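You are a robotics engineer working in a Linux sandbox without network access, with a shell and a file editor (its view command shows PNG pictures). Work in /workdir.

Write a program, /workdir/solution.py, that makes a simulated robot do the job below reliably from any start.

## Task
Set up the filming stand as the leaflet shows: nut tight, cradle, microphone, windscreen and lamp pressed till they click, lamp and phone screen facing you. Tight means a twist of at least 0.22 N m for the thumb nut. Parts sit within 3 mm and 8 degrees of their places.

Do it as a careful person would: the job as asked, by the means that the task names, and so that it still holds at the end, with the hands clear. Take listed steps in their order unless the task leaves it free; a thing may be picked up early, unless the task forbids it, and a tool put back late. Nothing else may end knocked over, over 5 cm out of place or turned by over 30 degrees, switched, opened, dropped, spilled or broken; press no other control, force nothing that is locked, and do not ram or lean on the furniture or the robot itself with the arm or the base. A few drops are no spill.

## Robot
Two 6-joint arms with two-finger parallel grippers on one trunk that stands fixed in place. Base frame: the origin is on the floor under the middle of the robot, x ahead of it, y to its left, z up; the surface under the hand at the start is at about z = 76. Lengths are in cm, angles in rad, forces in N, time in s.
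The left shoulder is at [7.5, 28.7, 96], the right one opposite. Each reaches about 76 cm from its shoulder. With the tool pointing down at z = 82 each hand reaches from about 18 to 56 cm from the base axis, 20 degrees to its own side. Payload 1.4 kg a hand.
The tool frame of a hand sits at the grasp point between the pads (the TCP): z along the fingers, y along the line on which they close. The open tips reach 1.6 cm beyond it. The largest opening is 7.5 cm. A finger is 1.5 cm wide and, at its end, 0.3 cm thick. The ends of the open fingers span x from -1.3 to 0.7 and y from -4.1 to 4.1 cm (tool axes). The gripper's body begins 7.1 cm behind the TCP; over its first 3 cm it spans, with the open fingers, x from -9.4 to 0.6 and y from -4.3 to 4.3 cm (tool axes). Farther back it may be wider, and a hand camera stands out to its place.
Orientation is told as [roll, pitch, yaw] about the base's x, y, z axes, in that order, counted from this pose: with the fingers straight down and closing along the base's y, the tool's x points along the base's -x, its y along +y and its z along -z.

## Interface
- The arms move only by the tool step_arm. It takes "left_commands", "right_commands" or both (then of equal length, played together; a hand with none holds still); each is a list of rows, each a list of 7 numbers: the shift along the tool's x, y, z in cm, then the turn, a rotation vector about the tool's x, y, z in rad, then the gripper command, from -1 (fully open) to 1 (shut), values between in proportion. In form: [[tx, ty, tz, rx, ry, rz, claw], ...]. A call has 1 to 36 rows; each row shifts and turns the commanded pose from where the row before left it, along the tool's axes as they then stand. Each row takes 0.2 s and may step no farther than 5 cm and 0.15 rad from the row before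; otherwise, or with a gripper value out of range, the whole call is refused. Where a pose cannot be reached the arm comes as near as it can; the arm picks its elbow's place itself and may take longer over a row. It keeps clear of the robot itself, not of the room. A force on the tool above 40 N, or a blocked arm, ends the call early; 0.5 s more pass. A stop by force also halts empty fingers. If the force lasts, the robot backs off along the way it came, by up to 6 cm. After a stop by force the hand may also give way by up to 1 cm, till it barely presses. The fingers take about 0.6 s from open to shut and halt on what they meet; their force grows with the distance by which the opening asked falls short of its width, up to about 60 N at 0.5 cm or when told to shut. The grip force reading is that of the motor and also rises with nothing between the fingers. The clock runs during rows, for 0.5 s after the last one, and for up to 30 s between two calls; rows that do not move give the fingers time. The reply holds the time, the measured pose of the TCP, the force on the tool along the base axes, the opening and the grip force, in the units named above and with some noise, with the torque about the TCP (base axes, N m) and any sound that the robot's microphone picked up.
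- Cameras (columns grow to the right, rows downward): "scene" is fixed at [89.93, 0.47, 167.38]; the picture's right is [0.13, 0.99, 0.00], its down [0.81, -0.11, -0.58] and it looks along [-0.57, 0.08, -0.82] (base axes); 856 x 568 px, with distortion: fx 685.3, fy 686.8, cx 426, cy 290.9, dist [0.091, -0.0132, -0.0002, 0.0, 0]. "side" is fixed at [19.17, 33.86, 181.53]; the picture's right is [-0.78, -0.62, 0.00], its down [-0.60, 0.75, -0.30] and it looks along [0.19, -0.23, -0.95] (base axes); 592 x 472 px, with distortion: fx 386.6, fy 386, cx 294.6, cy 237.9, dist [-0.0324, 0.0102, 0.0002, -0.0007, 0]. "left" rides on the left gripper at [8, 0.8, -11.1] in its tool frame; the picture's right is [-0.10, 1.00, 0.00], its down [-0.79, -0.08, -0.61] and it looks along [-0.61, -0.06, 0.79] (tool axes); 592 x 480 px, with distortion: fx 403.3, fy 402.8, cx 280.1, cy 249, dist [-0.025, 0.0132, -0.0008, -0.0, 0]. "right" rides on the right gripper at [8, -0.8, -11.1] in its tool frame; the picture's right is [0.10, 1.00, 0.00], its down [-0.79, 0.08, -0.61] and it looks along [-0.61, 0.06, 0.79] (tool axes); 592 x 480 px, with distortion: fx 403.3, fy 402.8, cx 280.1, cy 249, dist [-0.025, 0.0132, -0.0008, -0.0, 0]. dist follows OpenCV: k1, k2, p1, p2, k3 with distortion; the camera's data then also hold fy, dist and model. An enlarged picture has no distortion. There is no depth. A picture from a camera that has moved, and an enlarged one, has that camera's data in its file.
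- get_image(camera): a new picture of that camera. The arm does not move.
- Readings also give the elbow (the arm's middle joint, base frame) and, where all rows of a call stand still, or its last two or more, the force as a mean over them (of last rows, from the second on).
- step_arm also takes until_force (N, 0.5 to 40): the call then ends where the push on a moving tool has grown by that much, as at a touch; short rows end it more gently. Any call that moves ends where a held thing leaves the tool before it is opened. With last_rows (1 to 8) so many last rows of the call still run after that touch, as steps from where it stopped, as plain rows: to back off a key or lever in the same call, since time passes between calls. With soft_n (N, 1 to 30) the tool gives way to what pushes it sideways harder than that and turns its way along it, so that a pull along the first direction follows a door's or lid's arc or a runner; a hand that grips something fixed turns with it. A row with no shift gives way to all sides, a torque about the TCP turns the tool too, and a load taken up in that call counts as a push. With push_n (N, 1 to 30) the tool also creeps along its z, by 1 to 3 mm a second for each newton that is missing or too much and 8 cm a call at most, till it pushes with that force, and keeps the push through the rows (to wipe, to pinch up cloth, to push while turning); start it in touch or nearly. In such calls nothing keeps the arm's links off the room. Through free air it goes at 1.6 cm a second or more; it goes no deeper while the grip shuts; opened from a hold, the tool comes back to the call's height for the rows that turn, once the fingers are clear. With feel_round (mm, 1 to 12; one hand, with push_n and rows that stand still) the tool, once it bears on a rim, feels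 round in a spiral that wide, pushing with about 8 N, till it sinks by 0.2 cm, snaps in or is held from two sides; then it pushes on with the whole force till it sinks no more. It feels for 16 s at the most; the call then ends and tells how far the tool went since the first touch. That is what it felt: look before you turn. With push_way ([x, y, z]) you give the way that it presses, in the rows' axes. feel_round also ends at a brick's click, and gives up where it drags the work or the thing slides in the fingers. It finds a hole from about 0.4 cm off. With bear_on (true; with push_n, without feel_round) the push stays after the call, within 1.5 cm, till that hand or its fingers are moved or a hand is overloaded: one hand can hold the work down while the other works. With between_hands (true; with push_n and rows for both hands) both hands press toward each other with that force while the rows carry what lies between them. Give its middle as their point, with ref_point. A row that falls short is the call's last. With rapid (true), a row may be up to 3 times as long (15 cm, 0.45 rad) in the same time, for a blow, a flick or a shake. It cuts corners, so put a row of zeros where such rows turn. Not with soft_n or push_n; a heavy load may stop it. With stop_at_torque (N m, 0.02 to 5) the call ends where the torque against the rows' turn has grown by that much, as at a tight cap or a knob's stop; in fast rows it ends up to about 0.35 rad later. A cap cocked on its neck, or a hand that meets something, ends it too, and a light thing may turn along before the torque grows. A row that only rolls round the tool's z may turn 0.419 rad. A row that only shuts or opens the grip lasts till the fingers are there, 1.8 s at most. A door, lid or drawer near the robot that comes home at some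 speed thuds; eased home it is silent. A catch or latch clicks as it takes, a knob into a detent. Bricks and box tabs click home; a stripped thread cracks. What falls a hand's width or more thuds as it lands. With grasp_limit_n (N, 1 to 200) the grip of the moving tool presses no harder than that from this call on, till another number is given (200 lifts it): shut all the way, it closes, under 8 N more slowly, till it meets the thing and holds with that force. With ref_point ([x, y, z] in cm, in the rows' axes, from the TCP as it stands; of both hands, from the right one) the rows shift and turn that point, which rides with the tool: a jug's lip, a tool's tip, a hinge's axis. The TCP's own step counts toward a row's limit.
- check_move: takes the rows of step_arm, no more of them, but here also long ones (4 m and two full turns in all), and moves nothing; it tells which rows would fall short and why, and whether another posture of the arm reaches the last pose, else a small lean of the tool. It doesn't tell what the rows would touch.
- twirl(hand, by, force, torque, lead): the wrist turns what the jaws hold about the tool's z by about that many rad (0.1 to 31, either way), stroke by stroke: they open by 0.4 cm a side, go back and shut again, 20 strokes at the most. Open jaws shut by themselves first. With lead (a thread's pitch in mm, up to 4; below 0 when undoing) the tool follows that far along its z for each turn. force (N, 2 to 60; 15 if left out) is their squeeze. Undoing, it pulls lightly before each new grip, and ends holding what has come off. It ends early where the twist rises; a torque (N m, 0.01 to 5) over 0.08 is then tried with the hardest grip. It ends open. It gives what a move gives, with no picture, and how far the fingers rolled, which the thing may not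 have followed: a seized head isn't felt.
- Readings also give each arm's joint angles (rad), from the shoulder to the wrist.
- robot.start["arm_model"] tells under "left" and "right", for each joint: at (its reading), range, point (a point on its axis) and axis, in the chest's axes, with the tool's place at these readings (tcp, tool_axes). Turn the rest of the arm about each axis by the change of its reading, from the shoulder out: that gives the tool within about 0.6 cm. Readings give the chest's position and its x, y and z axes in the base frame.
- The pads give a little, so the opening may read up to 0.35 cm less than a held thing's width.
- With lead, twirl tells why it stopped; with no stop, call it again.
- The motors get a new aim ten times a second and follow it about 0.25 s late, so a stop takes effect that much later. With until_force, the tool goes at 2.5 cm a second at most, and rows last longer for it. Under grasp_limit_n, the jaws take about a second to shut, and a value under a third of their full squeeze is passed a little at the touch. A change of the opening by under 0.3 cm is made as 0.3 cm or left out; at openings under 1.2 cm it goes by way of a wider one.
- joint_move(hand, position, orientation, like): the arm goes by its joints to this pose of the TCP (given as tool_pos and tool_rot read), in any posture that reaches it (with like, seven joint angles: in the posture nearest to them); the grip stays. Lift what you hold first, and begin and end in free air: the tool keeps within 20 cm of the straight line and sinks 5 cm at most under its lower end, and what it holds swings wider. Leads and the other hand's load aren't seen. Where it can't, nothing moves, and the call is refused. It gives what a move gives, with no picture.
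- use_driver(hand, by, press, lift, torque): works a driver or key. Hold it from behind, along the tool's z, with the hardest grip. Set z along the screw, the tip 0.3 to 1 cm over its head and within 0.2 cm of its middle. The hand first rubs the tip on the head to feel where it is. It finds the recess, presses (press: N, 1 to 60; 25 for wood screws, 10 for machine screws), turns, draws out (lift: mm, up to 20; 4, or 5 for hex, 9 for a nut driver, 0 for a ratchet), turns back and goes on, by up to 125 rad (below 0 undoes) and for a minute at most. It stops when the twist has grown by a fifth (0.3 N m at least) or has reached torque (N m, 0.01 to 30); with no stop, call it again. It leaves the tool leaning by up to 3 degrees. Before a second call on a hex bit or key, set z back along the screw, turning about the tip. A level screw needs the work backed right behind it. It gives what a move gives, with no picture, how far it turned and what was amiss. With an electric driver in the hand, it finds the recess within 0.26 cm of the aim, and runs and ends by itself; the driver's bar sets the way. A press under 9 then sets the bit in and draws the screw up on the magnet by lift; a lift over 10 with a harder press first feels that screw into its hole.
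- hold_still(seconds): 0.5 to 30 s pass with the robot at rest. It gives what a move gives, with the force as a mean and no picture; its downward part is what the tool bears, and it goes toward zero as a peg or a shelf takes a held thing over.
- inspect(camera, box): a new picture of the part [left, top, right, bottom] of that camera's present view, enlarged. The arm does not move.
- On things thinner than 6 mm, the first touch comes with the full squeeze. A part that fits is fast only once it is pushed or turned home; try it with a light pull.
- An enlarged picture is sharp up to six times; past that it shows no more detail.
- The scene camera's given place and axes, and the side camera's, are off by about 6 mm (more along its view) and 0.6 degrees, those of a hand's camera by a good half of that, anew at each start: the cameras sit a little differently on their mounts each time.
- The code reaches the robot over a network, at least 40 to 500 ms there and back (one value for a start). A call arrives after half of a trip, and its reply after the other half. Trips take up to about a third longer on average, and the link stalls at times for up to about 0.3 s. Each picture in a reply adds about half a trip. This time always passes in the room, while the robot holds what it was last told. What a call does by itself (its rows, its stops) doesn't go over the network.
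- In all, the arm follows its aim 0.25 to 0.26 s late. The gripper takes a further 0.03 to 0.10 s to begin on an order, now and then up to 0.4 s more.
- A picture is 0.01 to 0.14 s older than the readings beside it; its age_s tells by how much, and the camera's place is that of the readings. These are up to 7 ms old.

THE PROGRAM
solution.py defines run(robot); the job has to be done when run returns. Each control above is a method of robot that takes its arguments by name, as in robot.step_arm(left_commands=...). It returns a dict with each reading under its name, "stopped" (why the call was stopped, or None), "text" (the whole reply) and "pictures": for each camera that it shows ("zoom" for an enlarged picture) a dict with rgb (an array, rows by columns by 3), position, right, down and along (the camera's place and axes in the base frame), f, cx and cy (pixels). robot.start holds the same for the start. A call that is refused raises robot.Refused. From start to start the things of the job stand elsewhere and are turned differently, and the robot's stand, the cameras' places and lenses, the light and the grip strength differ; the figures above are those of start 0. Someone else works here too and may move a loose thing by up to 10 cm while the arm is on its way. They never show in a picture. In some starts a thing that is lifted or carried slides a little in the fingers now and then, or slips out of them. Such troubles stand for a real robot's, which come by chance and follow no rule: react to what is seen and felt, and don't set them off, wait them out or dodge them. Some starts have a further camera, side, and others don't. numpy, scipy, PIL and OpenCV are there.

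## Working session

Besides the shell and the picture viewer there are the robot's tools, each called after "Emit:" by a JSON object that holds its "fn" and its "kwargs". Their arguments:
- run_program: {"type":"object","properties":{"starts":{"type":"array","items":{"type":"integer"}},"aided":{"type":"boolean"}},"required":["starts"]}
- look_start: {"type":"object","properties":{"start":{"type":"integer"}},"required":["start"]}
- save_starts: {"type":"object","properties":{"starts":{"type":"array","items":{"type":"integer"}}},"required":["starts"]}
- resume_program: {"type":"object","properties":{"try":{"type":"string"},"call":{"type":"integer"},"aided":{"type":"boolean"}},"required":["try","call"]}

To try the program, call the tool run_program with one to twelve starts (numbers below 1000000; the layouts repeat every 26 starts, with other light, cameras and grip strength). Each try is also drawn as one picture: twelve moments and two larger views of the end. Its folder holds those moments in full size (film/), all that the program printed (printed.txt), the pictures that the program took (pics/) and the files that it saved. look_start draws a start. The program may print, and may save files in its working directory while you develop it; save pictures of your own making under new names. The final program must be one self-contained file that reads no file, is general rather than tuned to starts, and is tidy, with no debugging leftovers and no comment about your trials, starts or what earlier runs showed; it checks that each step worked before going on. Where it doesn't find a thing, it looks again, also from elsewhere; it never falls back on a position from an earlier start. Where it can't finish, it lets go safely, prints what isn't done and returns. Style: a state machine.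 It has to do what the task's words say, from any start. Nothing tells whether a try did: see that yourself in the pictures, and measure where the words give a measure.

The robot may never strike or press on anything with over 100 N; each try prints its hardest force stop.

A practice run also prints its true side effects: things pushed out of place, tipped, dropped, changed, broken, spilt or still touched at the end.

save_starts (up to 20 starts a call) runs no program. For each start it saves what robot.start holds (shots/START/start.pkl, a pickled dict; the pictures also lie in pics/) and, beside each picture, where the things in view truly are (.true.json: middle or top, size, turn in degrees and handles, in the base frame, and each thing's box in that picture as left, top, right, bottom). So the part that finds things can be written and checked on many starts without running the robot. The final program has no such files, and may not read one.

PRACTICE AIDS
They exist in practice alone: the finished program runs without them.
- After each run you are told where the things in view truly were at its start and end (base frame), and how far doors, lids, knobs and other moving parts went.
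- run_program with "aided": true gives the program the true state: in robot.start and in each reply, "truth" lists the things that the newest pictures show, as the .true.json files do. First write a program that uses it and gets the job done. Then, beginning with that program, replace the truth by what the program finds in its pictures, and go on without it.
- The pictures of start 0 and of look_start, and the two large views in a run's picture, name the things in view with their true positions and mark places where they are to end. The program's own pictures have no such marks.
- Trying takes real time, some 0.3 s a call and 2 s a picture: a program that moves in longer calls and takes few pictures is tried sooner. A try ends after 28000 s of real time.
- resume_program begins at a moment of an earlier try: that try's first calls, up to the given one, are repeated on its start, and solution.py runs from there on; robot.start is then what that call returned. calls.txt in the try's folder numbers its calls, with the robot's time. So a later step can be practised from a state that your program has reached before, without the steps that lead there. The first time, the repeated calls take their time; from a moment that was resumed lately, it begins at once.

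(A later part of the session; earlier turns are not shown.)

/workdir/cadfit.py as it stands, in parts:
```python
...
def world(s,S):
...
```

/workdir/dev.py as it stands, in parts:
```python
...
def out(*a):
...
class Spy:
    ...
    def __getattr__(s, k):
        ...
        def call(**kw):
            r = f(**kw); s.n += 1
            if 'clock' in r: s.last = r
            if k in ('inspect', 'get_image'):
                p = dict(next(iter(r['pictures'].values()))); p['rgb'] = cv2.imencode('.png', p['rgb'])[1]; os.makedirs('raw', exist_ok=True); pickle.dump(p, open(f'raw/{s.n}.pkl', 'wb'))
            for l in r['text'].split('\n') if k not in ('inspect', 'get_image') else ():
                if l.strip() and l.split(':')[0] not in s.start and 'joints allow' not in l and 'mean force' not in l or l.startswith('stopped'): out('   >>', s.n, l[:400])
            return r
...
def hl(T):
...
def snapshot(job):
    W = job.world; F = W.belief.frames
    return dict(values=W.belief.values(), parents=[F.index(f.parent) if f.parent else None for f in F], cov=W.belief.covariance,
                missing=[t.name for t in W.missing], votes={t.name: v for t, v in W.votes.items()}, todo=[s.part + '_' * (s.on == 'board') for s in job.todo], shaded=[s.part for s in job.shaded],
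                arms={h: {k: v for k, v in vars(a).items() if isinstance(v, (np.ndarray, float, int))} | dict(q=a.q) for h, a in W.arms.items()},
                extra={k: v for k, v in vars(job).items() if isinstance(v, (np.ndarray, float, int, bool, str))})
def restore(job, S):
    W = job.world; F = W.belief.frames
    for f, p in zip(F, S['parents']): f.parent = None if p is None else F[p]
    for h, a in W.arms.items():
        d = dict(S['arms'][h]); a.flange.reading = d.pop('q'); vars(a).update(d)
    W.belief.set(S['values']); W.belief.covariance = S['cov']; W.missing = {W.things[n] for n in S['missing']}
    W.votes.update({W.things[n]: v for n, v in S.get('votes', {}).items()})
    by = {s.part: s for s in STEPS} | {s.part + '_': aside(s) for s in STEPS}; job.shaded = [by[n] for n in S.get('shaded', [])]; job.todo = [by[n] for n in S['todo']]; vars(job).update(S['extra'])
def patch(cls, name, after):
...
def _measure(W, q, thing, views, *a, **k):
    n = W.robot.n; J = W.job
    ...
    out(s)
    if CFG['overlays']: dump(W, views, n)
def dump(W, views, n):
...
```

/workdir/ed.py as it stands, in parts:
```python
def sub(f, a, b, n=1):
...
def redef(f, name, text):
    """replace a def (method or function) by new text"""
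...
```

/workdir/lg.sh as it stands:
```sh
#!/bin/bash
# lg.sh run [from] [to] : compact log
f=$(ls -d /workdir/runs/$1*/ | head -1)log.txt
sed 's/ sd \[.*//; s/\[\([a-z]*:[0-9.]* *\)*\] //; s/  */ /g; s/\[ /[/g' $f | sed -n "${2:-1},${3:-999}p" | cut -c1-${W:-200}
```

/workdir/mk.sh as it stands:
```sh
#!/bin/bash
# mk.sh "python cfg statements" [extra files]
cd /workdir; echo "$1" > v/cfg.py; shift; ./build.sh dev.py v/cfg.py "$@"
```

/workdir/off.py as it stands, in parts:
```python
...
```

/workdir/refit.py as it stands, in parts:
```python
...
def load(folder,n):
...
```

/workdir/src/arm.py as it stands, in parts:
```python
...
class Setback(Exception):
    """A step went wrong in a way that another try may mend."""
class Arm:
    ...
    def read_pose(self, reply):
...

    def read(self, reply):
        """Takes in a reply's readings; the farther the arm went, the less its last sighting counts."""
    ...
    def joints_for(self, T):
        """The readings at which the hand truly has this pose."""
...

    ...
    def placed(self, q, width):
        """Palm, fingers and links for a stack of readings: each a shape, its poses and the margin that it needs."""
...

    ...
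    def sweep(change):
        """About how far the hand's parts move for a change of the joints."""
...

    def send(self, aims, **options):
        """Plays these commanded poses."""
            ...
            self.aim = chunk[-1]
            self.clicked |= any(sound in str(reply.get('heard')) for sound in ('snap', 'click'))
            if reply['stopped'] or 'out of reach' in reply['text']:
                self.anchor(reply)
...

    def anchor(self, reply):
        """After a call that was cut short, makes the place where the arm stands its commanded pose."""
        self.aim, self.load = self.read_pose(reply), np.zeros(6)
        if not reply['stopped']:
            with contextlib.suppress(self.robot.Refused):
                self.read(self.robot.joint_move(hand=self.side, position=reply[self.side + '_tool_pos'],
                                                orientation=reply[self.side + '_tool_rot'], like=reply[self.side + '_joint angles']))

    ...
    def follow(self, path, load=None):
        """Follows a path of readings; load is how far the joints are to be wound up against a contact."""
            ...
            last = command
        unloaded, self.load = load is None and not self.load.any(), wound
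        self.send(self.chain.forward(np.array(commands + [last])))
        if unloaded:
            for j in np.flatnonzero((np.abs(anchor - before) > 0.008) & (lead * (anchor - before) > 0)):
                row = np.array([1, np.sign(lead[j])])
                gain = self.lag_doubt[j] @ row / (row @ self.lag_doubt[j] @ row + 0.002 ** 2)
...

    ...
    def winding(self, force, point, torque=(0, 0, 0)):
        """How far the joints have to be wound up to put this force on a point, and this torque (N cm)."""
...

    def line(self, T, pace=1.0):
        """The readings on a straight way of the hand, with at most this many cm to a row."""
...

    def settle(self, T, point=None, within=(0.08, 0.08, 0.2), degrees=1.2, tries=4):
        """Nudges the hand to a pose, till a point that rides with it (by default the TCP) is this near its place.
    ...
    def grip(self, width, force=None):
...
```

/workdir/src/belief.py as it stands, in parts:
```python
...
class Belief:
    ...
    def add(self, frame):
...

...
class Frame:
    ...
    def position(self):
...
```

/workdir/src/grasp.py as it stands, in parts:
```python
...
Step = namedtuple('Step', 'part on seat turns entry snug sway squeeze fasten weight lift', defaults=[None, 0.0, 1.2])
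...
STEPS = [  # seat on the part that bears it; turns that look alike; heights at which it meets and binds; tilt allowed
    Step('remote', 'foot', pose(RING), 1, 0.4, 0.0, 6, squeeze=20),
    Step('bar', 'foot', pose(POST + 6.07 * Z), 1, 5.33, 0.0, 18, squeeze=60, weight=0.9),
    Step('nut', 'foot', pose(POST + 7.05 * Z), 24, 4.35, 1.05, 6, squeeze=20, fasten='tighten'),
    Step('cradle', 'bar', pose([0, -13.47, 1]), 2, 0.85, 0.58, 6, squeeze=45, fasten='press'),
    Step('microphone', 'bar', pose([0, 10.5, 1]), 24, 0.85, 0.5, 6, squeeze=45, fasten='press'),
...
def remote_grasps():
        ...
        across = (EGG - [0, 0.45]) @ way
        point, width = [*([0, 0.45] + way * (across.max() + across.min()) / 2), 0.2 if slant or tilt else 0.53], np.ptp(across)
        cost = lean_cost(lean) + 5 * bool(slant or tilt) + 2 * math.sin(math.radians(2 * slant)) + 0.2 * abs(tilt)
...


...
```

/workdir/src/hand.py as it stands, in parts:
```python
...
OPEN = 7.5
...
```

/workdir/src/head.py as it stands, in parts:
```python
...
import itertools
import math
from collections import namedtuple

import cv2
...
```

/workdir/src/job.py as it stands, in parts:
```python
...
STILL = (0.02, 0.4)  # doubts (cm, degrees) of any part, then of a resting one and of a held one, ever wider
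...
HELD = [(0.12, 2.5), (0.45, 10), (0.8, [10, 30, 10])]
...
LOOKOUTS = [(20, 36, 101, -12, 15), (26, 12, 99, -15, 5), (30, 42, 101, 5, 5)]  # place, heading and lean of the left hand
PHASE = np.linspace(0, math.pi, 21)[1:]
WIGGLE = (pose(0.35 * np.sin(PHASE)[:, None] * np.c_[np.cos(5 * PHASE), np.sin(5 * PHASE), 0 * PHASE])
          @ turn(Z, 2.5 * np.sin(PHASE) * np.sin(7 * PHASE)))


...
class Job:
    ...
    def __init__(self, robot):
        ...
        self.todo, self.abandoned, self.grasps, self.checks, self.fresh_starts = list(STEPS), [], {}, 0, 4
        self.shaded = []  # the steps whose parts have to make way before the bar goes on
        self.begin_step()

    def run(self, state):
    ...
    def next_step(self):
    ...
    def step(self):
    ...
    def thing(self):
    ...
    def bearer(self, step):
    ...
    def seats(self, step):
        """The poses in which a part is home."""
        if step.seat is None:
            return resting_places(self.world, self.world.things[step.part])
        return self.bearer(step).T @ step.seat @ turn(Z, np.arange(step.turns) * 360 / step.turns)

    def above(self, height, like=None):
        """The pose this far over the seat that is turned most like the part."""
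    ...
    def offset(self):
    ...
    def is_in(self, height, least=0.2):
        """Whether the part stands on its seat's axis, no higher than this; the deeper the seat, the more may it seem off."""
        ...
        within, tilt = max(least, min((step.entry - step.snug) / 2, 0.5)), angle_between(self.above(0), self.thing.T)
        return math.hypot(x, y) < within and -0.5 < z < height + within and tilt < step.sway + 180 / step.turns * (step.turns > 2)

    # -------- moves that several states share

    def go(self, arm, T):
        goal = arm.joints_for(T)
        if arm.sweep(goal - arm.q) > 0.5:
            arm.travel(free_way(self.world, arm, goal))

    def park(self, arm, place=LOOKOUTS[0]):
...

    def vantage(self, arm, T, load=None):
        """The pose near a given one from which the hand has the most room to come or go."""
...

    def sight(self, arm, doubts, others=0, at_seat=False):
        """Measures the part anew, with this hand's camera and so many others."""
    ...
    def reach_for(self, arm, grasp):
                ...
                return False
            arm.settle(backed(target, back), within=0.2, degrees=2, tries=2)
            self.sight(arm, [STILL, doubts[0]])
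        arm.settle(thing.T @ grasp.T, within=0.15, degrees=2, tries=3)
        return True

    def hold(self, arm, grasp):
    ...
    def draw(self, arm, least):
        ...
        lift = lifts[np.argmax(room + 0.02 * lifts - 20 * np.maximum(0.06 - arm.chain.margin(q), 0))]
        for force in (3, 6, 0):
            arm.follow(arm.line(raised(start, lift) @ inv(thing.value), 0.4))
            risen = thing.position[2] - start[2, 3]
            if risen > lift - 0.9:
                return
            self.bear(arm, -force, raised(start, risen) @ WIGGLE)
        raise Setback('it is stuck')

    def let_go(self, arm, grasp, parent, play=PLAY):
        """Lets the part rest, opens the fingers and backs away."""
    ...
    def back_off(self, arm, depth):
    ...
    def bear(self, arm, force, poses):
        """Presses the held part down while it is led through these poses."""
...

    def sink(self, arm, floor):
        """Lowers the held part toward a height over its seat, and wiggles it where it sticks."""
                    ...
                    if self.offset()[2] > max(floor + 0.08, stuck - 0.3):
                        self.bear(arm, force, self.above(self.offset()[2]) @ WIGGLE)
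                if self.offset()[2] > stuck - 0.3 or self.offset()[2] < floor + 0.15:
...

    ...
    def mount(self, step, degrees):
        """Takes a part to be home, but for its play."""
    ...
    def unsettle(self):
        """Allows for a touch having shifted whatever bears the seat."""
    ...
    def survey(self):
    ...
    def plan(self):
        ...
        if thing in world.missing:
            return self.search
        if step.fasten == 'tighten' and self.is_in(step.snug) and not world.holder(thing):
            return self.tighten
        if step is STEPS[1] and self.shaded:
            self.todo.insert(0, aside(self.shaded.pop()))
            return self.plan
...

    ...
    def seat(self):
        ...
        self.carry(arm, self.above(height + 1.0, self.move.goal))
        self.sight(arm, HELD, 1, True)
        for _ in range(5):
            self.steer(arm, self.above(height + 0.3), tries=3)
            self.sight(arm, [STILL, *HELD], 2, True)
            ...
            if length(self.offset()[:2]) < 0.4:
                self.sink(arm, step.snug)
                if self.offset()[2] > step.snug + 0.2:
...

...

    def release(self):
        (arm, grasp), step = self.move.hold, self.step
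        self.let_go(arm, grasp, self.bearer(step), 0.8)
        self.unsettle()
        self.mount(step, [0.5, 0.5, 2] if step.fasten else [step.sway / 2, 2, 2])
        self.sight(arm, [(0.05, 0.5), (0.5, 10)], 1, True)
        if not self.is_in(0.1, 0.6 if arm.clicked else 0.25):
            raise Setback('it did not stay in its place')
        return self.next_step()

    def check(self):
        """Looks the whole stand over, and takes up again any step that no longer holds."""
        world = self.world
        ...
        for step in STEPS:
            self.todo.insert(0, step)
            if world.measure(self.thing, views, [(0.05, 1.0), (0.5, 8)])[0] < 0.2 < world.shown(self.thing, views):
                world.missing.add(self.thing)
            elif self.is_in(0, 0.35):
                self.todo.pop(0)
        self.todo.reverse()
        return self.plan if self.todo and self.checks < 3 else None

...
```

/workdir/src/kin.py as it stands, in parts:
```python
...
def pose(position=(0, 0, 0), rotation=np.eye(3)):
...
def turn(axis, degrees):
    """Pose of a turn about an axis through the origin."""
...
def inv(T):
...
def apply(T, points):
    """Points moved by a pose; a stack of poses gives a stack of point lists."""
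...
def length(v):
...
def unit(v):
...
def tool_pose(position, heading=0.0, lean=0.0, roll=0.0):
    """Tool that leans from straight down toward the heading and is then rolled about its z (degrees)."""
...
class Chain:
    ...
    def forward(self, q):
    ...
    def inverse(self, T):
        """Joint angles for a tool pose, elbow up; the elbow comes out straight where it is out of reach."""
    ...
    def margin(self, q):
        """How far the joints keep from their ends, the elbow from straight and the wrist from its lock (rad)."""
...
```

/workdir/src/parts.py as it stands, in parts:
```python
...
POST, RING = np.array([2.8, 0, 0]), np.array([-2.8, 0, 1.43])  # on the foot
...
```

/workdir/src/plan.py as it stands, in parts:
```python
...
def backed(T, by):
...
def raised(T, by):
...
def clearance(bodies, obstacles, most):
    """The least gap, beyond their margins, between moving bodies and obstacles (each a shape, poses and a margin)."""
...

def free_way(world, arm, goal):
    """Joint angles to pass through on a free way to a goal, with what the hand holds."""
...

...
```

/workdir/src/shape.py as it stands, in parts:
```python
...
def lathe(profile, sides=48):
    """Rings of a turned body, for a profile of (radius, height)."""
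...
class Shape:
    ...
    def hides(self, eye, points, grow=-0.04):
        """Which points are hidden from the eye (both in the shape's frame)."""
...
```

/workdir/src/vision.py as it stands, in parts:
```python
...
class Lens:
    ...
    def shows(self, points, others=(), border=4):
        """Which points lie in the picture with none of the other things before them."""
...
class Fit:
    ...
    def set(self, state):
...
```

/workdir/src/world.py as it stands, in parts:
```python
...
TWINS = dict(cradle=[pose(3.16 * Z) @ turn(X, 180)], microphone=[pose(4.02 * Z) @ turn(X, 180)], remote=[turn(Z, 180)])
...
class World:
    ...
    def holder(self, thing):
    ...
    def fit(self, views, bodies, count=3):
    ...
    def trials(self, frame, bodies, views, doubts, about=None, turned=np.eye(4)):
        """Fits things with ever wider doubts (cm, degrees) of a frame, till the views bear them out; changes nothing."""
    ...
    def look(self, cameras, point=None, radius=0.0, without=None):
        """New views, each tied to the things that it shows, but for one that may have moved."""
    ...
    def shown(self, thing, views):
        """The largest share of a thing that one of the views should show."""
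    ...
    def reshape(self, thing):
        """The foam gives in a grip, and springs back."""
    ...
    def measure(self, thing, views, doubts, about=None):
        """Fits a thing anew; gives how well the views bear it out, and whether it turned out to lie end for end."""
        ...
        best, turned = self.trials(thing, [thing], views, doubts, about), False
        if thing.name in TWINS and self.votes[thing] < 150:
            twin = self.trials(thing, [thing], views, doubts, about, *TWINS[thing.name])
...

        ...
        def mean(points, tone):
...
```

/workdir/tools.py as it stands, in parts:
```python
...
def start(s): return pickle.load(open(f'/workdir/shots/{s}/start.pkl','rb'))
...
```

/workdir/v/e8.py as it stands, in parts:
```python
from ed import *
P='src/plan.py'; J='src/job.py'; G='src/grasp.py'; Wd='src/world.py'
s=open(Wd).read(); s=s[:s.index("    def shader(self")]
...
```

View /workdir/v/m.png

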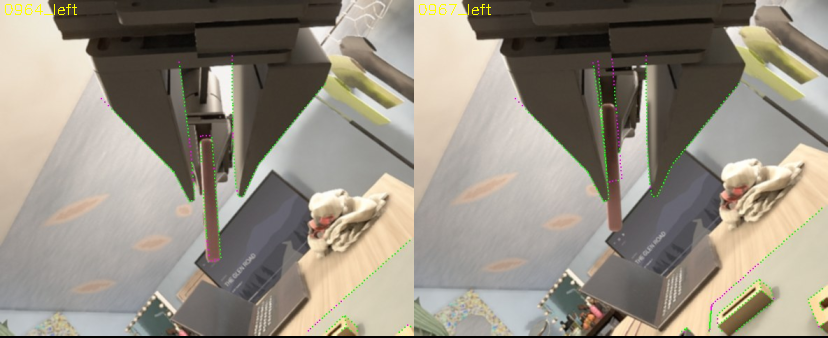

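```bash
cd /workdir && grep -h "heard" runs/0[23]*/log.txt | sed 's/.*heard: //' | sort | uniq -c; n=$(grep -n "arm was blocked" runs/031_start17/log.txt | head -1 | cut -d: -f1); W=130 ./lg.sh 031_start17 $((n-16)) | grep -v "settle True\|push rows 2 " | sed 's/ real.*//' | head -60
```

```text
      1    keys {'heard', "left joints allow a turn about the tool's z of"}
      3 pop
      1 pop, snap
     78 snap
      1 snap, pop
 706 see lamp 0.53 inhand [-1. -0.9 -0.3]mm [-0.4 0.4 0.3] toseat [-2.1 4.2 -6.9]mm [0.3 0.6 1.3]
 710 settle False in 3 err [0.8 -0.3 -1.4] 0.3deg margin 0.99
 712 see lamp 0.48 inhand [-0. -0. -0.1]mm [0. 0.1 -0.1] toseat [0.4 -0.6 22.9]mm [0.2 -0. -0.2]
 715 push rows 6 F [0.2 1. -0.8] M [0.08 0.06 -0.02] w 2.23 off [-2.2 2.5 6.1]
 716 push rows 1 F [0.2 0.3 -0.8] M [0.12 0.07 0.01] w 2.23 off [-2.8 3.1 3.3]
 718 see lamp 0.49 inhand [0. -0.3 -0.1]mm [-0.1 0. -0.1] toseat [-2.4 2.7 2.7]mm [0.4 0.6 0.3]
== 718 lamp press clock 1360
 719 push rows 3 F [-1.1 -0.9 5.6] M [0.39 0.21 0.04] w 2.23 off [-8. 5. -9.]
 720 push rows 3 F [1.5 0.1 4. ] M [0.14 -0.13 -0.03] w 2.26 off [-8.9 3.7 -9.2]
 721 push rows 3 F [0.8 -1.1 6.3] M [0.27 -0.26 -0.03] w 2.23 off [-10. 6.2 -10.6]
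 722 push rows 3 F [2.1 -0.1 10.9] M [0.42 -0.25 -0.07] w 2.23 off [-12.4 4.7 -12.2]
 723 push rows 3 F [1.8 -1.2 13. ] M [0.43 -0.25 0. ] w 2.23 off [-12.6 6.9 -13.5]
 724 push rows 3 F [1.1 -0.4 14.8] M [0.58 -0.4 -0.12] w 2.23 off [-16. 6.7 -16.9]
 725 push rows 3 F [2.1 -1.3 19. ] M [0.72 -0.3 -0.07] w 2.23 off [-17.5 8.5 -21.9]
 >> 726 stops so far: 1
 >> 726 stopped in row 4 (left hand): the arm was blocked; the commanded pose is now the measured one
 !! SETBACK stopped in row 4 (left hand): the arm was blocked; the commanded pose is now the measured one
== 726 lamp recover clock 1375
 >> 727 stops so far: 1
 727 grip left 0.0 50 -> 2.23 42.2
 >> 728 stops so far: 1
 >> 729 stops so far: 1
 729 push rows 20 F [-1. 0.8 -1.8] M [-0.06 0.07 0.02] w 2.23 off [0.6 -4.9 40.6]
 >> 730 stops so far: 1
 >> 731 stops so far: 1
 731 push rows 20 F [-0.8 -1.3 -1.1] M [-0.08 0.07 0.01] w 2.23 off [20.1 -13.1 78.3]
 >> 732 stops so far: 1
 >> 733 stops so far: 1
 733 push rows 20 F [-1.7 -0.2 -1.7] M [-0.03 0.08 0.03] w 2.23 off [-17.8 2.1 18.1]
 !! SETBACK it is stuck
== 733 lamp recover clock 1399
 >> 734 stops so far: 1
 734 grip left 0.0 50 -> 2.23 42.7
 >> 735 stops so far: 1
 >> 736 stops so far: 1
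 736 push rows 20 F [-1.3 0.8 -1.8] M [-0.06 0.05 -0.01] w 2.23 off [-12. -6. 44.9]
 >> 737 stops so far: 1
 >> 738 stops so far: 1
 738 push rows 20 F [-0.5 0.1 -0.9] M [-0.07 0.08 0. ] w 2.23 off [8.1 -15.1 81.9]
 >> 739 stops so far: 1
 >> 740 stops so far: 1
 740 push rows 20 F [-1. 0.5 -1.3] M [-0.01 0.02 -0.01] w 2.23 off [-29.1 0.8 18.1]
 !! SETBACK it is stuck
== 740 lamp recover clock 1422
 >> 741 stops so far: 1
 741 grip left 0.0 50 -> 2.23 41.8
== 741 lamp plan clock 1423
 route L2.5[-1.7 -4.2 16.5] [52.9 4.6 103.9] h-13 l74 > [53.8 5.5 102.3] h-12 l81 cost 8.3
== 741 lamp seat clock 1423
 >> 742 stops so far: 1
 744 see lamp 0.50 inhand [0.6 -0.4 -0.1]mm [-0.1 -0.1 -1.9] toseat [-15.7 -2.3 34.1]mm [1.1 3.4 -2.1]
 >> 745 stops so far: 1
 >> 746 stops so far: 1
 >> 747 stops so far: 1
 747 settle False in 3 err [-4.4 2. -4.1] 1.2deg margin 0.99
 749 see lamp 0.46 inhand [0.2 -0.6 -0. ]mm [-0.3 0. 0.2] toseat [-2.8 0.4 20.1]mm [0.5 0.8 0.1]
 >> 750 stops so far: 1
 >> 751 stops so far: 1
 751 settle False in 2 err [0. -0.4 1.9] 0.3deg margin 1.00
 >> 752 stops so far: 1
```

```bash
cd /workdir && cat > v/e1.py <<'E'
import pickle,sys,numpy as np
np.set_printoptions(precision=1,suppress=True,linewidth=200)
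run,a,b=sys.argv[1],int(sys.argv[2]),int(sys.argv[3])
f=open(f'runs/{run}/lags.pkl','rb')
while True:
    try: d=pickle.load(f)
    except EOFError: break
    if a<=d['n']<=b: print(d['n'],d['side'][0],int(d['loaded']),'move',np.degrees(d['target'][-1]-d['before']),'short',np.degrees(d['target'][-1]-d['q']),'cmd-q',np.degrees(d['cmd']-d['q']),'sag',np.degrees(d['lag'][:,0]))
E
python3 v/e1.py 031_start16 509 531; python3 v/e1.py 031_start17 724 733
```

```text
509 r 0 move [  4.5   0.2   8.  -15.3   1.9   8.4] short [ 0.4  0.3  0.1  1.3  0.5 -0.2] cmd-q [0.6 1.  0.8 0.7 0.7 0.2] sag [-0.2 -0.2  0.1  0.6  0.  -0.3]
510 r 0 move [ 0.4  0.4 -0.3  1.7  0.5 -0.4] short [ 0.2  0.4  0.2 -0.1 -0.   0.1] cmd-q [ 0.7  1.2 -0.3  0.9  0.6 -0.7] sag [-0.2 -0.2  0.1  0.5  0.  -0.3]
512 r 0 move [ 0.3  0.9 -0.6  0.7 -0.  -0.2] short [ 0.1  0.8 -0.2  0.2 -0.2  0. ] cmd-q [ 0.8  1.5 -0.8  1.1  0.4 -0.8] sag [-0.2  0.3 -0.   0.6  0.  -0.3]
513 r 0 move [ 0.1  0.8 -0.2  0.3 -0.2  0. ] short [-0.   0.4  0.5 -0.2  0.1 -0.5] cmd-q [ 0.7  1.8 -0.2  0.8 -0.5 -0.3] sag [-0.2  0.4 -0.   0.6  0.  -0.3]
514 r 0 move [-0.   0.4  0.5 -0.2  0.1 -0.5] short [ 0.6  0.3  0.1 -0.1  0.1 -0.1] cmd-q [-0.2  1.9  0.9  0.1  0.7 -0.9] sag [-0.2  0.4  0.   0.6  0.  -0.4]
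516 r 1 move [0. 0. 0. 0. 0. 0.] short [ 0.   0.1 -0.1  0.1  0.1  0. ] cmd-q [-0.1  1.3  0.1 -0.4  0.  -0.8] sag [-0.2  0.4  0.   0.6  0.  -0.4]
517 r 0 move [ -0.    0.4 -11.8  11.5  -0.   -0. ] short [ 0.  -1.1  0.5 -0.6 -0.4  0.6] cmd-q [-0.1 -0.1 -0.5 -0.3 -0.4 -0.2] sag [-0.2  0.4  0.3  0.2  0.  -0.4]
518 r 1 move [-0.  -1.4  3.1 -2.9 -0.3  0.5] short [ 0.2  0.4  0.4  0.8  1.2 -0.1] cmd-q [-0.7 -2.   0.5 -1.1 -1.   0.1] sag [-0.2  0.4  0.3  0.2  0.  -0.4]
519 r 0 move [ 0.2  0.8 -2.4  3.3  1.3 -0.2] short [-0.4 -0.9 -0.1  0.4 -0.4  0.2] cmd-q [ 0.1  0.1 -0.8  0.3 -0.7 -0.7] sag [-0.2  0.4  0.3  0.2  0.  -0.4]
520 r 1 move [-0.4 -1.3  2.8 -2.1 -0.4  0.2] short [ 0.4  1.4  1.2  1.7  3.2 -0.2] cmd-q [-0.5 -2.2  0.6 -1.4 -0.8  0.1] sag [-0.2  0.4  0.3  0.2  0.  -0.4]
521 r 0 move [ 0.4  1.8 -1.8  4.2  3.3 -0.2] short [-0.4 -1.2  0.2 -0.4 -0.4  0.4] cmd-q [ 0.1 -0.2 -0.5 -0.5 -0.8 -0.5] sag [-0.2  0.4  0.3  0.2  0.  -0.4]
522 r 1 move [-0.4 -1.6  3.5 -3.2 -0.4  0.4] short [ 0.2 -1.3  0.5 -0.4 -0.6 -0.2] cmd-q [-0.7 -2.6  1.2 -1.2 -0.9 -0. ] sag [-0.2  0.4  0.3  0.2  0.  -0.4]
524 r 0 move [ -0.    2.5 -12.9  10.4  -0.   -0. ] short [ 0.2 -1.  -0.2  0.2  0.  -0.2] cmd-q [-0.5  0.  -0.8  0.1 -0.9 -0.2] sag [-0.2 -0.3  0.2  0.3  0.  -0.4]
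525 r 1 move [ 0.2 -2.   4.  -2.9  0.  -0.2] short [ 0.3  1.   0.5  0.6  1.2 -0.6] cmd-q [-0.6 -2.1  0.5 -1.  -1.  -0.3] sag [-0.2 -0.3  0.2  0.3  0.  -0.4]
526 r 0 move [ 0.3  2.1 -3.7  3.8  1.2 -0.6] short [-0.3 -0.5  0.9 -0.6 -0.4  0.2] cmd-q [ 0.1 -0.4  0.1 -0.5 -0.7 -0.7] sag [-0.2 -0.3  0.2  0.3  0.  -0.4]
527 r 0 move [-0.3  1.7 -4.1  2.9 -1.6 -1.8] short [ 0.3  0.5 -1.1  0.4 -0.4  0.1] cmd-q [-0.6  0.6 -1.8  0.5 -1.9 -0.7] sag [-0.2 -0.  -0.5  0.6 -0.3 -0.2]
530 r 0 move [  0.1  -4.5  16.8 -13.3  -0.1   1. ] short [-0.4 -0.2  0.7 -1.   0.1 -0.3] cmd-q [ 0.  -2.   0.7 -1.4 -1.9  0. ] sag [-0.2 -0.2 -0.1 -0.  -0.3 -0.4]
531 r 0 move [ 0.   0.  -0.4  0.   1.1 -0.4] short [-0.   0.2  1.9  0.2 -0.3  0.2] cmd-q [ 0.  -1.8  0.6 -1.2 -0.9 -0.7] sag [-0.2 -0.2 -0.1 -0.  -0.5 -0.4]
724 l 1 move [ 0.  -0.3 -0.1 -2.4  0.4 -0.1] short [-0.2 -0.4 -0.3 -2.8  0.5  0.2] cmd-q [ 0.9  6.4  4.9 22.2  0.4  0.9] sag [ 0.9  0.5 -0.1  0.1  0.7  0.1]
725 l 1 move [-0.2 -0.4 -0.3 -2.8  0.5  0.2] short [-0.  -0.8 -0.4 -3.   0.6 -0.1] cmd-q [ 0.8  7.1  5.7 26.   0.3  1.4] sag [ 0.9  0.5 -0.1  0.1  0.7  0.1]
728 l 0 move [-0.  -5.2 -7.2 12.3 -0.  -0. ] short [-0.2 -2.1  2.  -4.4 -0.1 -0.3] cmd-q [ 0.4 -3.   0.7 -5.4  0.3 -0.3] sag [ 0.9 -0.2  0.6 -0.7  0.7  0.1]
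729 l 1 move [-0.2 -0.5  4.8 -8.7 -0.1 -0.2] short [-0.5 -0.4  2.3 -0.4 -0.5 -0.1] cmd-q [ 0.2 -1.2  1.  -7.2  0.3 -0.8] sag [ 0.9 -0.2  0.6 -0.7  0.7  0.1]
730 l 0 move [-0.5 -2.  -0.5  4.  -0.5 -0.1] short [-0.7 -1.1  1.  -3.6 -0.5 -0. ] cmd-q [ 0.1 -3.   0.7 -5.6  0.1 -0.6] sag [ 0.9 -0.2  0.6 -0.7  0.7  0.1]
731 l 1 move [-0.7  0.1  3.3 -7.1 -0.5 -0. ] short [-0.4  0.3  3.6  3.5 -0.9 -0.1] cmd-q [ 0.3 -1.5  1.3 -6.9  0.2 -1. ] sag [ 0.9 -0.2  0.6 -0.7  0.7  0.1]
732 l 0 move [-0.4 -0.9  1.3  7.  -0.9 -0.1] short [-0.6 -0.9  1.2 -3.8 -0.4 -0.2] cmd-q [ 0.2 -2.7  1.9 -5.7  0.2 -0.7] sag [ 0.9 -0.2  0.6 -0.7  0.7  0.1]
733 l 1 move [-0.6  0.1  3.  -6.5 -0.4 -0.2] short [-0.6 -1.4  1.2 -3.4 -0.  -0.4] cmd-q [ 0.2 -1.1  0.8 -6.6  0.5 -0.8] sag [ 0.9 -0.2  0.6 -0.7  0.7  0.1]
```

```bash
cd /workdir && sed -n 1,75p src/kin.py; grep -n "def hides" -A16 src/shape.py; cat exp.py; grep -n "pop" runs/0[23]*/log.txt
```

```text
# ---------------------------------------------------------------- geometry (all of it takes stacks as well)

def skew(v):
    K = np.zeros(np.shape(v) + (3,))
    K[..., [2, 0, 1], [1, 2, 0]] = v
    return K - K.swapaxes(-1, -2)


def rot(vector):
    """Rotation matrix of a rotation vector."""
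    K, half_turns = skew(vector), np.linalg.norm(vector, axis=-1)[..., None, None] / math.pi
    return np.eye(3) + np.sinc(half_turns) * K + 0.5 * np.sinc(half_turns / 2) ** 2 * K @ K


def rotvec(matrix):
    return Rotation.from_matrix(matrix).as_rotvec()


def pose(position=(0, 0, 0), rotation=np.eye(3)):
    T = np.zeros(np.broadcast_shapes(np.shape(position)[:-1], np.shape(rotation)[:-2]) + (4, 4))
    T[..., :3, :3], T[..., :3, 3], T[..., 3, 3] = rotation, position, 1
    return T


def turn(axis, degrees):
    """Pose of a turn about an axis through the origin."""
    return pose(rotation=rot(np.radians(degrees)[..., None] * axis))


def inv(T):
    R = T[..., :3, :3].swapaxes(-1, -2)
    return pose(-(R @ T[..., :3, 3:])[..., 0], R)


def apply(T, points):
    """Points moved by a pose; a stack of poses gives a stack of point lists."""
    shift = T[..., :3, 3] if T.ndim == 2 or np.ndim(points) == 1 else T[..., None, :3, 3]
    return np.asarray(points, float) @ T[..., :3, :3].swapaxes(-1, -2) + shift


def screw(twist):
    """Pose reached along a twist (shift at the origin, rotation vector)."""
    K, angle = skew(twist[..., 3:]), np.linalg.norm(twist[..., 3:], axis=-1)[..., None, None] + 1e-4
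    V = np.eye(3) + (1 - np.cos(angle)) / angle ** 2 * K + (angle - np.sin(angle)) / angle ** 3 * K @ K
    return pose((V @ twist[..., :3, None])[..., 0], rot(twist[..., 3:]))


def adjoint(T):
    """Takes twists from a pose's own axes to those that it is given in."""
    A = np.zeros((6, 6))
    A[:3, :3] = A[3:, 3:] = T[:3, :3]
    A[:3, 3:] = skew(T[:3, 3]) @ T[:3, :3]
    return A


def between(A, B, shares):
    """Poses on the straight way from A to B."""
    shares = np.asarray(shares, float)[..., None]
    spin = rotvec(B[:3, :3] @ A[:3, :3].T)
    return pose(A[:3, 3] + shares * (B[:3, 3] - A[:3, 3]), rot(shares * spin) @ A[:3, :3])


def angle_between(A, B):
    cosine = ((A[..., :3, :3] * B[..., :3, :3]).sum((-1, -2)) - 1) / 2
    return np.degrees(np.arccos(np.clip(cosine, -1, 1)))


def length(v):
    return np.linalg.norm(v, axis=-1)


def unit(v):
    return np.asarray(v, float) / np.maximum(length(v), 1e-12)[..., None]
114:    def hides(self, eye, points, grow=-0.04):
115-        """Which points are hidden from the eye (both in the shape's frame)."""
116-        hidden = np.zeros(len(points), bool)
117-        rays = points - eye
118-        ways = unit(rays)
119-        for planes, middle, radius in self.solids:
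120-            offset = middle - eye
121-            near = np.flatnonzero(offset @ offset - np.maximum(ways @ offset, 0) ** 2 < (radius + abs(grow)) ** 2)
122-            if len(near):
123-                slope = rays[near] @ planes[:, :3].T
124-                cut = (grow - planes[:, 3] - planes[:, :3] @ eye) / np.where(np.abs(slope) < 1e-9, 1e-9, slope)
125-                enter = np.where(slope <= -1e-9, cut, 0).max(1)
126-                leave = np.where(slope > -1e-9, cut, 1).min(1)
127-                hidden[near] |= (0 < enter) & (enter < np.minimum(leave, 1))
128-        return hidden
129-
130-    def distance(self, points, most):
def experiment(job, spy):
    job.survey()
    job.todo = [STEPS[7]]
    job.check = lambda: None
    job.run(job.plan)
runs/027_start3/log.txt:510:   >> 769 heard: pop
runs/029_start3/log.txt:387:   >> 512 heard: pop
runs/029_start5/log.txt:306:   >> 392 heard: snap, pop
runs/029_start7/log.txt:268:   >> 404 heard: pop, snap
runs/031_start9/log.txt:664:   >> 931 heard: pop
```

```bash
cd /workdir && sed -n 76,86p src/kin.py && cat > v/e2.py <<'E'
from ed import *
sub('head', "import math\n", "import math\nimport re\n")
sub('arm', """            self.clicked |= any(sound in str(reply.get('heard')) for sound in ('snap', 'click'))
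""", """            for sound in re.findall('snap|click|pop', str(reply.get('heard'))):
                self.clicked = sound != 'pop'
""")
redef('src/arm.py', 'anchor', '''    def anchor(self, reply):
        """After a call that was cut short, makes the place where the arm stands its commanded pose."""
        self.aim, self.load = self.read_pose(reply), np.zeros(6)
        with contextlib.suppress(self.robot.Refused):
            self.read(self.robot.joint_move(hand=self.side, position=reply[self.side + '_tool_pos'],
                                            orientation=reply[self.side + '_tool_rot'], like=reply[self.side + '_joint angles']))
''')
sub('arm', """        unloaded, self.load = load is None and not self.load.any(), wound
        self.send(self.chain.forward(np.array(commands + [last])))
        if unloaded:
            for j in np.flatnonzero((np.abs(anchor - before) > 0.008) & (lead * (anchor - before) > 0)):
""", """        asked, self.load = np.sign(lead) * (anchor - before) * (not self.load.any()), wound
        self.send(self.chain.forward(np.array(commands + [last])))
        if load is None:
            for j in np.flatnonzero(np.maximum(asked, np.sign(lead) * (self.q - before)) > 0.008):
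""")
sub('grasp', "Step('remote', 'foot', pose(RING), 1, 0.4, 0.0, 6", "Step('remote', 'foot', pose(RING), 1, 0.4, 0.22, 6")
sub('grasp', "0.2 if slant or tilt else 0.53", "0.2 if slant or tilt else 0.6")
sub('world', """        if thing.name in TWINS and self.votes""", """        if self.holder(thing) and len(views) > 1 and best.fit.quality < 0.62:
            shifted = self.trials(thing.parent, [thing], views, [(0.5, 2.0)], about)
            best = shifted if shifted.merit > best.merit + 0.03 else best
        if thing.name in TWINS and self.votes""")
sub('plan', """def free_way(""", '''def lookout(world, arm, points):
    """A pose, well clear of all else, from which a hand sees the most of these points between its open fingers."""
    tips = np.mgrid[22:47:4, 12:49:6, 90:107:4].reshape(3, -1).T * [1, arm.sign, 1]
    way, other = points.mean(0) - tips, world.other(arm)
    poses = tool_pose(tips, np.degrees(np.arctan2(way[:, 1], way[:, 0])), 52 + np.degrees(np.arcsin(unit(way)[:, 2])))
    poses = poses[(arm.chain.margin(arm.joints_for(poses)) > 0.15) & (length(way) > 21)]
    q, eyes = arm.joints_for(poses), (poses @ arm.camera.value)[:, :3, 3]
    obstacles = world.obstacles() + other.obstacles(other.q, other.width)
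    hidden = [np.any([shape.hides(apply(inv(T), eye), apply(inv(T), points)) for shape, T, _ in obstacles], 0).mean() for eye in eyes]
    across = length(np.cross(unit(eyes - points.mean(0)), unit(world.lenses['scene'].camera.position - points.mean(0))))
    room = clearance(arm.placed(q, OPEN), obstacles, 7.0)
    return poses[np.argmax((1 - np.array(hidden)) * (1 + across) + room / 4 - arm.sweep(q - arm.q) / 300)]


def free_way(''')
sub('job', """WIGGLE = (pose(0.35 * np.sin(PHASE)[:, None] * np.c_[np.cos(5 * PHASE), np.sin(5 * PHASE), 0 * PHASE])
          @ turn(Z, 2.5 * np.sin(PHASE) * np.sin(7 * PHASE)))
""", '''

def wiggle(width=0.35):
    """Small shifts and turns that wind out from a pose and back."""
    phase = np.linspace(0, math.pi, 1 + int(58 * width))[1:]
    swell, angle = np.sin(phase), 14.3 * width * phase
    return pose(width * np.c_[swell * np.cos(angle), swell * np.sin(angle), 0 * swell]) @ turn(Z, 2.5 * swell * np.sin(1.4 * angle))
''')
sub('job', "PHASE = np.linspace(0, math.pi, 21)[1:]\n", "")
sub('job', """        self.shaded = []  # the steps whose parts have to make way before the bar goes on
""", """        self.shaded = []  # the steps whose parts have to make way before the bar goes on
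        self.fastened = set()
""")
sub('job', """        return self.bearer(step).T @ step.seat @ turn(Z, np.arange(step.turns) * 360 / step.turns)
""", """        seat = self.bearer(step).T @ step.seat
        return seat @ turn(Z, 180 * (seat[0, 0] < 0) + np.arange(step.turns) * 360 / step.turns)
""")
sub('job', '''        """The poses in which a part is home."""''', '''        """The poses in which a part is home, its face toward the robot."""''')
sub('job', """and -0.5 < z < height + within and tilt < step.sway + 180 / step.turns * (step.turns > 2)
""", '''and -0.5 < z < height + within and tilt < step.sway + 180 / step.turns * (step.turns > 2)

    def is_done(self):
        """Whether the part has been left in its place; one that was fastened cannot be just a little off."""
        if self.world.holder(self.thing) or self.step.seat is None:
            return False
        return self.thing in self.fastened and length(self.offset()) < 3 if self.step.fasten else self.is_in(0.1, 0.25)
''')
sub('job', '''    def vantage(self''', '''    def watch(self, arm):
        """Has the free hand look at the part's seat from the side."""
        arm.grip(OPEN)
        self.go(arm, lookout(self.world, arm, apply(self.above(self.step.entry), lathe([(1.8, -1), (1.8, 1)], 8).reshape(-1, 3))))
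        self.world.look([arm.side], without=self.thing)

    def vantage(self''')
sub('job', """            arm.settle(backed(target, back), within=0.2, degrees=2, tries=2)
            self.sight(arm, [STILL, doubts[0]])
""", """            arm.settle(backed(target, back), within=0.2, degrees=2, tries=2)
            if not back and length(arm.hand.position - target[:3, 3]) > 1.0:
                raise Setback('the fingers are held up')
            self.sight(arm, [STILL, doubts[0]])
""")
sub('job', """        for force in (3, 6, 0):
            arm.follow(arm.line(raised(start, lift) @ inv(thing.value), 0.4))
            risen = thing.position[2] - start[2, 3]
            if risen > lift - 0.9:
                return
            self.bear(arm, -force, raised(start, risen) @ WIGGLE)
""", """        for force in (0, 0, 2, 4, 0):
            if force:
                self.bear(arm, -force, raised(start, thing.position[2] - start[2, 3]) @ wiggle())
            arm.follow(arm.line(raised(start, lift) @ inv(thing.value), 0.4))
            if thing.position[2] - start[2, 3] > lift - 0.9:
                return
""")
sub('job', "def sink(self, arm, floor):", "def sink(self, arm, floor, width):")
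sub('job', "self.above(self.offset()[2]) @ WIGGLE)", "self.above(self.offset()[2]) @ wiggle(width))")
sub('job', """        self.sight(arm, HELD, 1, True)
        for _ in range(5):
""", """        blind = not arm.lens.shows(self.above(0)[None, :3, 3])[0]
        for attempt in range(5):
            if attempt == (0 if blind or self.setbacks else 1):
                self.watch(self.world.other(arm))
            if not attempt:
                self.sight(arm, HELD, 1 + blind, True)
""")
sub('job', "self.sink(arm, step.snug)", "self.sink(arm, step.snug, 0.35 if attempt < 3 else 0.6)")
redef('src/job.py', 'release', '''    def release(self):
        (arm, grasp), step = self.move.hold, self.step
        self.let_go(arm, grasp, self.bearer(step), 0.8)
        if arm.clicked or step.fasten == 'tighten':
            self.fastened.add(self.thing)
        self.unsettle()
        self.mount(step, [0.5, 0.5, 2] if step.fasten else [step.sway / 2, 2, 2])
        self.sight(arm, [(0.05, 0.5)] + [(0.5, 10)] * (self.thing not in self.fastened), 1, True)
        if not self.is_done():
            raise Setback('it did not stay in its place')
        return self.next_step()
''')
sub('job', """            self.todo.insert(0, step)
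            if world.measure(self.thing, views, [(0.05, 1.0), (0.5, 8)])[0] < 0.2 < world.shown(self.thing, views):
                world.missing.add(self.thing)
            elif self.is_in(0, 0.35):
                self.todo.pop(0)
        self.todo.reverse()
""", """            thing = world.things[step.part]
            if world.measure(thing, views, [(0.05, 1.0), (0.05, 4.0)], thing.T)[0] < 0.3 < world.shown(thing, views):
                world.missing.add(thing)
                self.todo.append(step)
""")
sub('job', """            return self.search
        if step.fasten""", """            return self.search
        if self.is_done():
            return self.next_step()
        self.fastened.discard(thing)
        if step.fasten""")
E
python3 v/e2.py; grep -n "WIGGLE\|PHASE" src/*.py dev.py
```

```text
def wrap(angle):
    return (angle + math.pi) % (2 * math.pi) - math.pi


def tool_pose(position, heading=0.0, lean=0.0, roll=0.0):
    """Tool that leans from straight down toward the heading and is then rolled about its z (degrees)."""
    return pose(position) @ turn(Z, heading) @ turn(-Y, lean) @ pose(rotation=TOOL_DOWN) @ turn(Z, roll)
```

```bash
cd /workdir && cat > exp.py <<'E'
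def experiment(job, spy):
    job.survey()
    job.todo = [STEPS[7]]
    job.check = lambda: None
    job.run(job.plan)
    W = job.world; arm = W.arms['right']; job.park(W.arms['left'])
    spot = W.board.position + [-3, -14, 0]
    arm.grip(0); job.go(arm, tool_pose(spot + [0, 0, 5], 0, 30))
    try:
        arm.follow(arm.line(tool_pose(spot + [0, 0, 2.2], 0, 30)))
        q = arm.chain.inverse(arm.aim); w = arm.winding(-Z, spot)
        arm.send(arm.chain.forward(q + np.outer(np.arange(1, 30), w)), until_force=15)
    except Setback as e:
        out('stop', e, hl(arm.aim), hl(arm.chain.forward(arm.q)), spy.last['text'][:300])
    job.back_off(arm, 3); job.park(arm)
E
sed -i "s/if CFG\['overlays'\]: dump(W, views, n)/if CFG['overlays']: dump(W, views, n)/; s/and 'mean force' not in l or/and 'mean force' not in l and 'stops so far' not in l or/; s/shaded=\[s.part for s in job.shaded\],/shaded=[s.part for s in job.shaded], fastened=[t.name for t in job.fastened],/; s/    by = {s.part/    job.fastened = {W.things[n] for n in S.get('fastened', [])}\n    by = {s.part/" dev.py; ./mk.sh pass exp.py; cat > v/e1.py <<'E'
exec(open('off.py').read())
for run,n in (('031_start9',523),('031_start17',567),('031_start14',1015),('031_start19',30),('031_start14',881)):
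    job,arm,a,k=load('runs/'+run,n); W=job.world; o=W.other(arm); t=time.time()
    T=lookout(W,o,apply(job.above(job.step.entry), lathe([(1.8, -1), (1.8, 1)], 8).reshape(-1, 3)))
    print(job.step.part,o.side,hl(T),o.chain.margin(o.joints_for(T)),job.above(0)[:3,3].round(),time.time()-t, apply(inv(T@o.camera.value),job.above(0)[:3,3]))
E
python3 v/e1.py
```

```text
lamp right [ 34. -30.  90.] h60 l49 0.45648254814005923 [54.  6. 86.] 0.2254800796508789 [-2.32 -2.83 54.72]
lamp right [ 34. -30. 102.] h62 l35 0.2789572664076141 [55. 10. 86.] 0.22226381301879883 [-3.16 -2.42 61.16]
phone left [ 46.  24. 102.] h-69 l31 0.2403229423264963 [ 60. -13.  84.] 0.21939659118652344 [ 2.56 -3.05 57.15]
remote left [ 22.  30. 102.] h-52 l24 0.17464630952032079 [49. -5. 78.] 0.22754216194152832 [ 3.41 -0.59 63.31]
microphone right [ 30. -30.  98.] h54 l37 0.45663112987051413 [60. 11. 83.] 0.22545337677001953 [-3.05 -1.   66.99]
```

Emit:
{"fn": "run_program", "kwargs": {"starts": [9,17,7,6]}}

```text
start 9: the program ran to its end; ended at 122 s after 63 calls; force stops 0; side effects: none; picture: runs/032_start9/film.png
truly, at the start (base frame, cm): shutter remote middle [63.3, -28.1, 77.5], turned 18.0 degrees; cross bar middle [35.0, 4.0, 78.4], turned -90.0 degrees; pink phone middle [54.5, -27.0, 84.2], turned 0.0 degrees; thumb nut middle [36.7, -15.8, 77.6], turned -14.0 degrees; phone cradle middle [57.4, -35.0, 77.7], turned 12.0 degrees; microphone middle [45.7, 32.5, 77.9], turned -137.0 degrees; foam windscreen middle [37.3, 30.7, 78.9], turned 72.0 degrees; small ring lamp middle [54.0, 35.0, 87.6], turned -90.0 degrees; filming stand work board middle [47.0, 5.0, 78.0], turned -90.0 degrees; filming stand foot middle [52.0, 5.0, 82.6], turned -90.0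 degrees
truly, at the end (base frame, cm): shutter remote middle [63.3, -28.1, 77.5], turned 18.0 degrees; cross bar middle [35.0, 4.0, 78.4], turned -90.0 degrees; pink phone middle [54.5, -27.0, 84.2], turned 0.0 degrees; thumb nut middle [36.7, -15.8, 77.6], turned -14.0 degrees; phone cradle middle [57.4, -35.0, 77.7], turned 12.0 degrees; microphone middle [46.1, 32.1, 78.0], turned -47.0 degrees; foam windscreen middle [37.3, 30.7, 78.9], turned 72.0 degrees; small ring lamp middle [54.8, 5.0, 95.7], turned -91.0 degrees
The stand is set up.

start 17: the program ran to its end; ended at 128 s after 63 calls; force stops 0; side effects: none; picture: runs/032_start17/film.png
truly, at the start (base frame, cm): shutter remote middle [43.0, -27.3, 77.5], turned -1.0 degrees; cross bar middle [35.0, 9.0, 78.4], turned -90.0 degrees; pink phone middle [54.5, -22.0, 84.2], turned 0.0 degrees; thumb nut middle [55.4, -3.6, 77.6], turned -69.0 degrees; phone cradle middle [36.5, -11.3, 77.7], turned -163.0 degrees; microphone middle [49.8, 25.3, 77.9], turned -19.0 degrees; foam windscreen middle [44.5, 37.8, 78.9], turned 47.0 degrees; small ring lamp middle [54.0, 40.0, 87.6], turned -90.0 degrees; filming stand work board middle [47.0, 10.0, 78.0], turned -90.0 degrees; filming stand foot middle [52.0, 10.0, 82.6], turned -90.0 degrees
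truly, at the end (base frame, cm): shutter remote middle [43.0, -27.3, 77.5], turned -1.0 degrees; cross bar middle [35.0, 9.0, 78.4], turned -90.0 degrees; pink phone middle [54.5, -22.0, 84.2], turned 0.0 degrees; thumb nut middle [55.4, -3.6, 77.6], turned -69.0 degrees; phone cradle middle [36.5, -11.3, 77.7], turned -163.0 degrees; microphone middle [49.6, 24.8, 78.0], turned -109.0 degrees; foam windscreen middle [44.5, 37.8, 78.9], turned 47.0 degrees; small ring lamp middle [54.8, 10.0, 95.7], turned -92.0 degrees; dragon t-shirt middle [45.4, -65.4, 80.1], its own corners (two of the hem, then the upper outer ends) [[31.9, -61.0, 76.2], [45.5, -63.6, 76.1], [36.9, -73.0, 76.3], [38.5, -57.6, 76.1]], the middle of its top edge [59.4, -66.3, 76.9], 13% lying open
The stand is set up.

start 7: the program ran to its end; ended at 122 s after 61 calls; force stops 0; side effects: none; picture: runs/032_start7/film.png
truly, at the start (base frame, cm): shutter remote middle [44.6, -29.0, 77.5], turned -147.0 degrees; cross bar middle [35.0, 4.0, 78.4], turned -90.0 degrees; pink phone middle [54.5, -27.0, 84.2], turned 0.0 degrees; thumb nut middle [37.6, -16.4, 77.6], turned 39.0 degrees; phone cradle middle [47.0, -18.3, 77.7], turned -99.0 degrees; microphone middle [39.3, 26.2, 77.9], turned -80.0 degrees; foam windscreen middle [40.4, 31.9, 78.9], turned -109.0 degrees; small ring lamp middle [54.0, 35.0, 87.6], turned -90.0 degrees; filming stand work board middle [47.0, 5.0, 78.0], turned -90.0 degrees; filming stand foot middle [52.0, 5.0, 82.6], turned -90.0 degrees
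truly, at the end (base frame, cm): shutter remote middle [44.6, -29.0, 77.5], turned -147.0 degrees; cross bar middle [35.0, 4.0, 78.4], turned -90.0 degrees; pink phone middle [54.5, -27.0, 84.2], turned 0.0 degrees; thumb nut middle [37.6, -16.4, 77.6], turned 39.0 degrees; phone cradle middle [52.8, -19.9, 77.7], turned -91.0 degrees; microphone middle [38.7, 26.1, 78.0], turned -170.0 degrees; foam windscreen middle [40.4, 31.9, 78.9], turned -109.0 degrees; small ring lamp middle [54.8, 5.0, 95.7], turned -91.0 degrees
The stand is set up.

start 6: the program ran to its end; ended at 130 s after 59 calls; force stops 0; side effects: none; picture: runs/032_start6/film.png
truly, at the start (base frame, cm): shutter remote middle [31.2, -36.6, 77.5], turned -76.0 degrees; cross bar middle [30.0, -6.0, 78.4], turned -90.0 degrees; pink phone middle [49.5, -37.0, 84.2], turned 0.0 degrees; thumb nut middle [29.8, -25.1, 77.6], turned 100.0 degrees; phone cradle middle [53.0, -23.5, 77.7], turned 84.0 degrees; microphone middle [43.9, 11.9, 77.9], turned 79.0 degrees; foam windscreen middle [27.7, 21.7, 78.9], turned -177.0 degrees; small ring lamp middle [49.0, 25.0, 87.6], turned -90.0 degrees; filming stand work board middle [42.0, -5.0, 78.0], turned -90.0 degrees; filming stand foot middle [47.0, -5.0, 82.6], turned -90.0 degrees
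truly, at the end (base frame, cm): shutter remote middle [31.2, -36.6, 77.5], turned -76.0 degrees; cross bar middle [30.0, -6.0, 78.4], turned -90.0 degrees; pink phone middle [49.5, -37.0, 84.2], turned 0.0 degrees; thumb nut middle [29.8, -25.1, 77.6], turned 100.0 degrees; phone cradle middle [53.0, -23.5, 77.7], turned 84.0 degrees; microphone middle [44.4, 11.8, 78.0], turned -11.0 degrees; foam windscreen middle [27.7, 21.7, 78.9], turned -177.0 degrees; small ring lamp middle [49.8, -5.0, 95.7], turned -89.0 degrees
The stand is set up.
```

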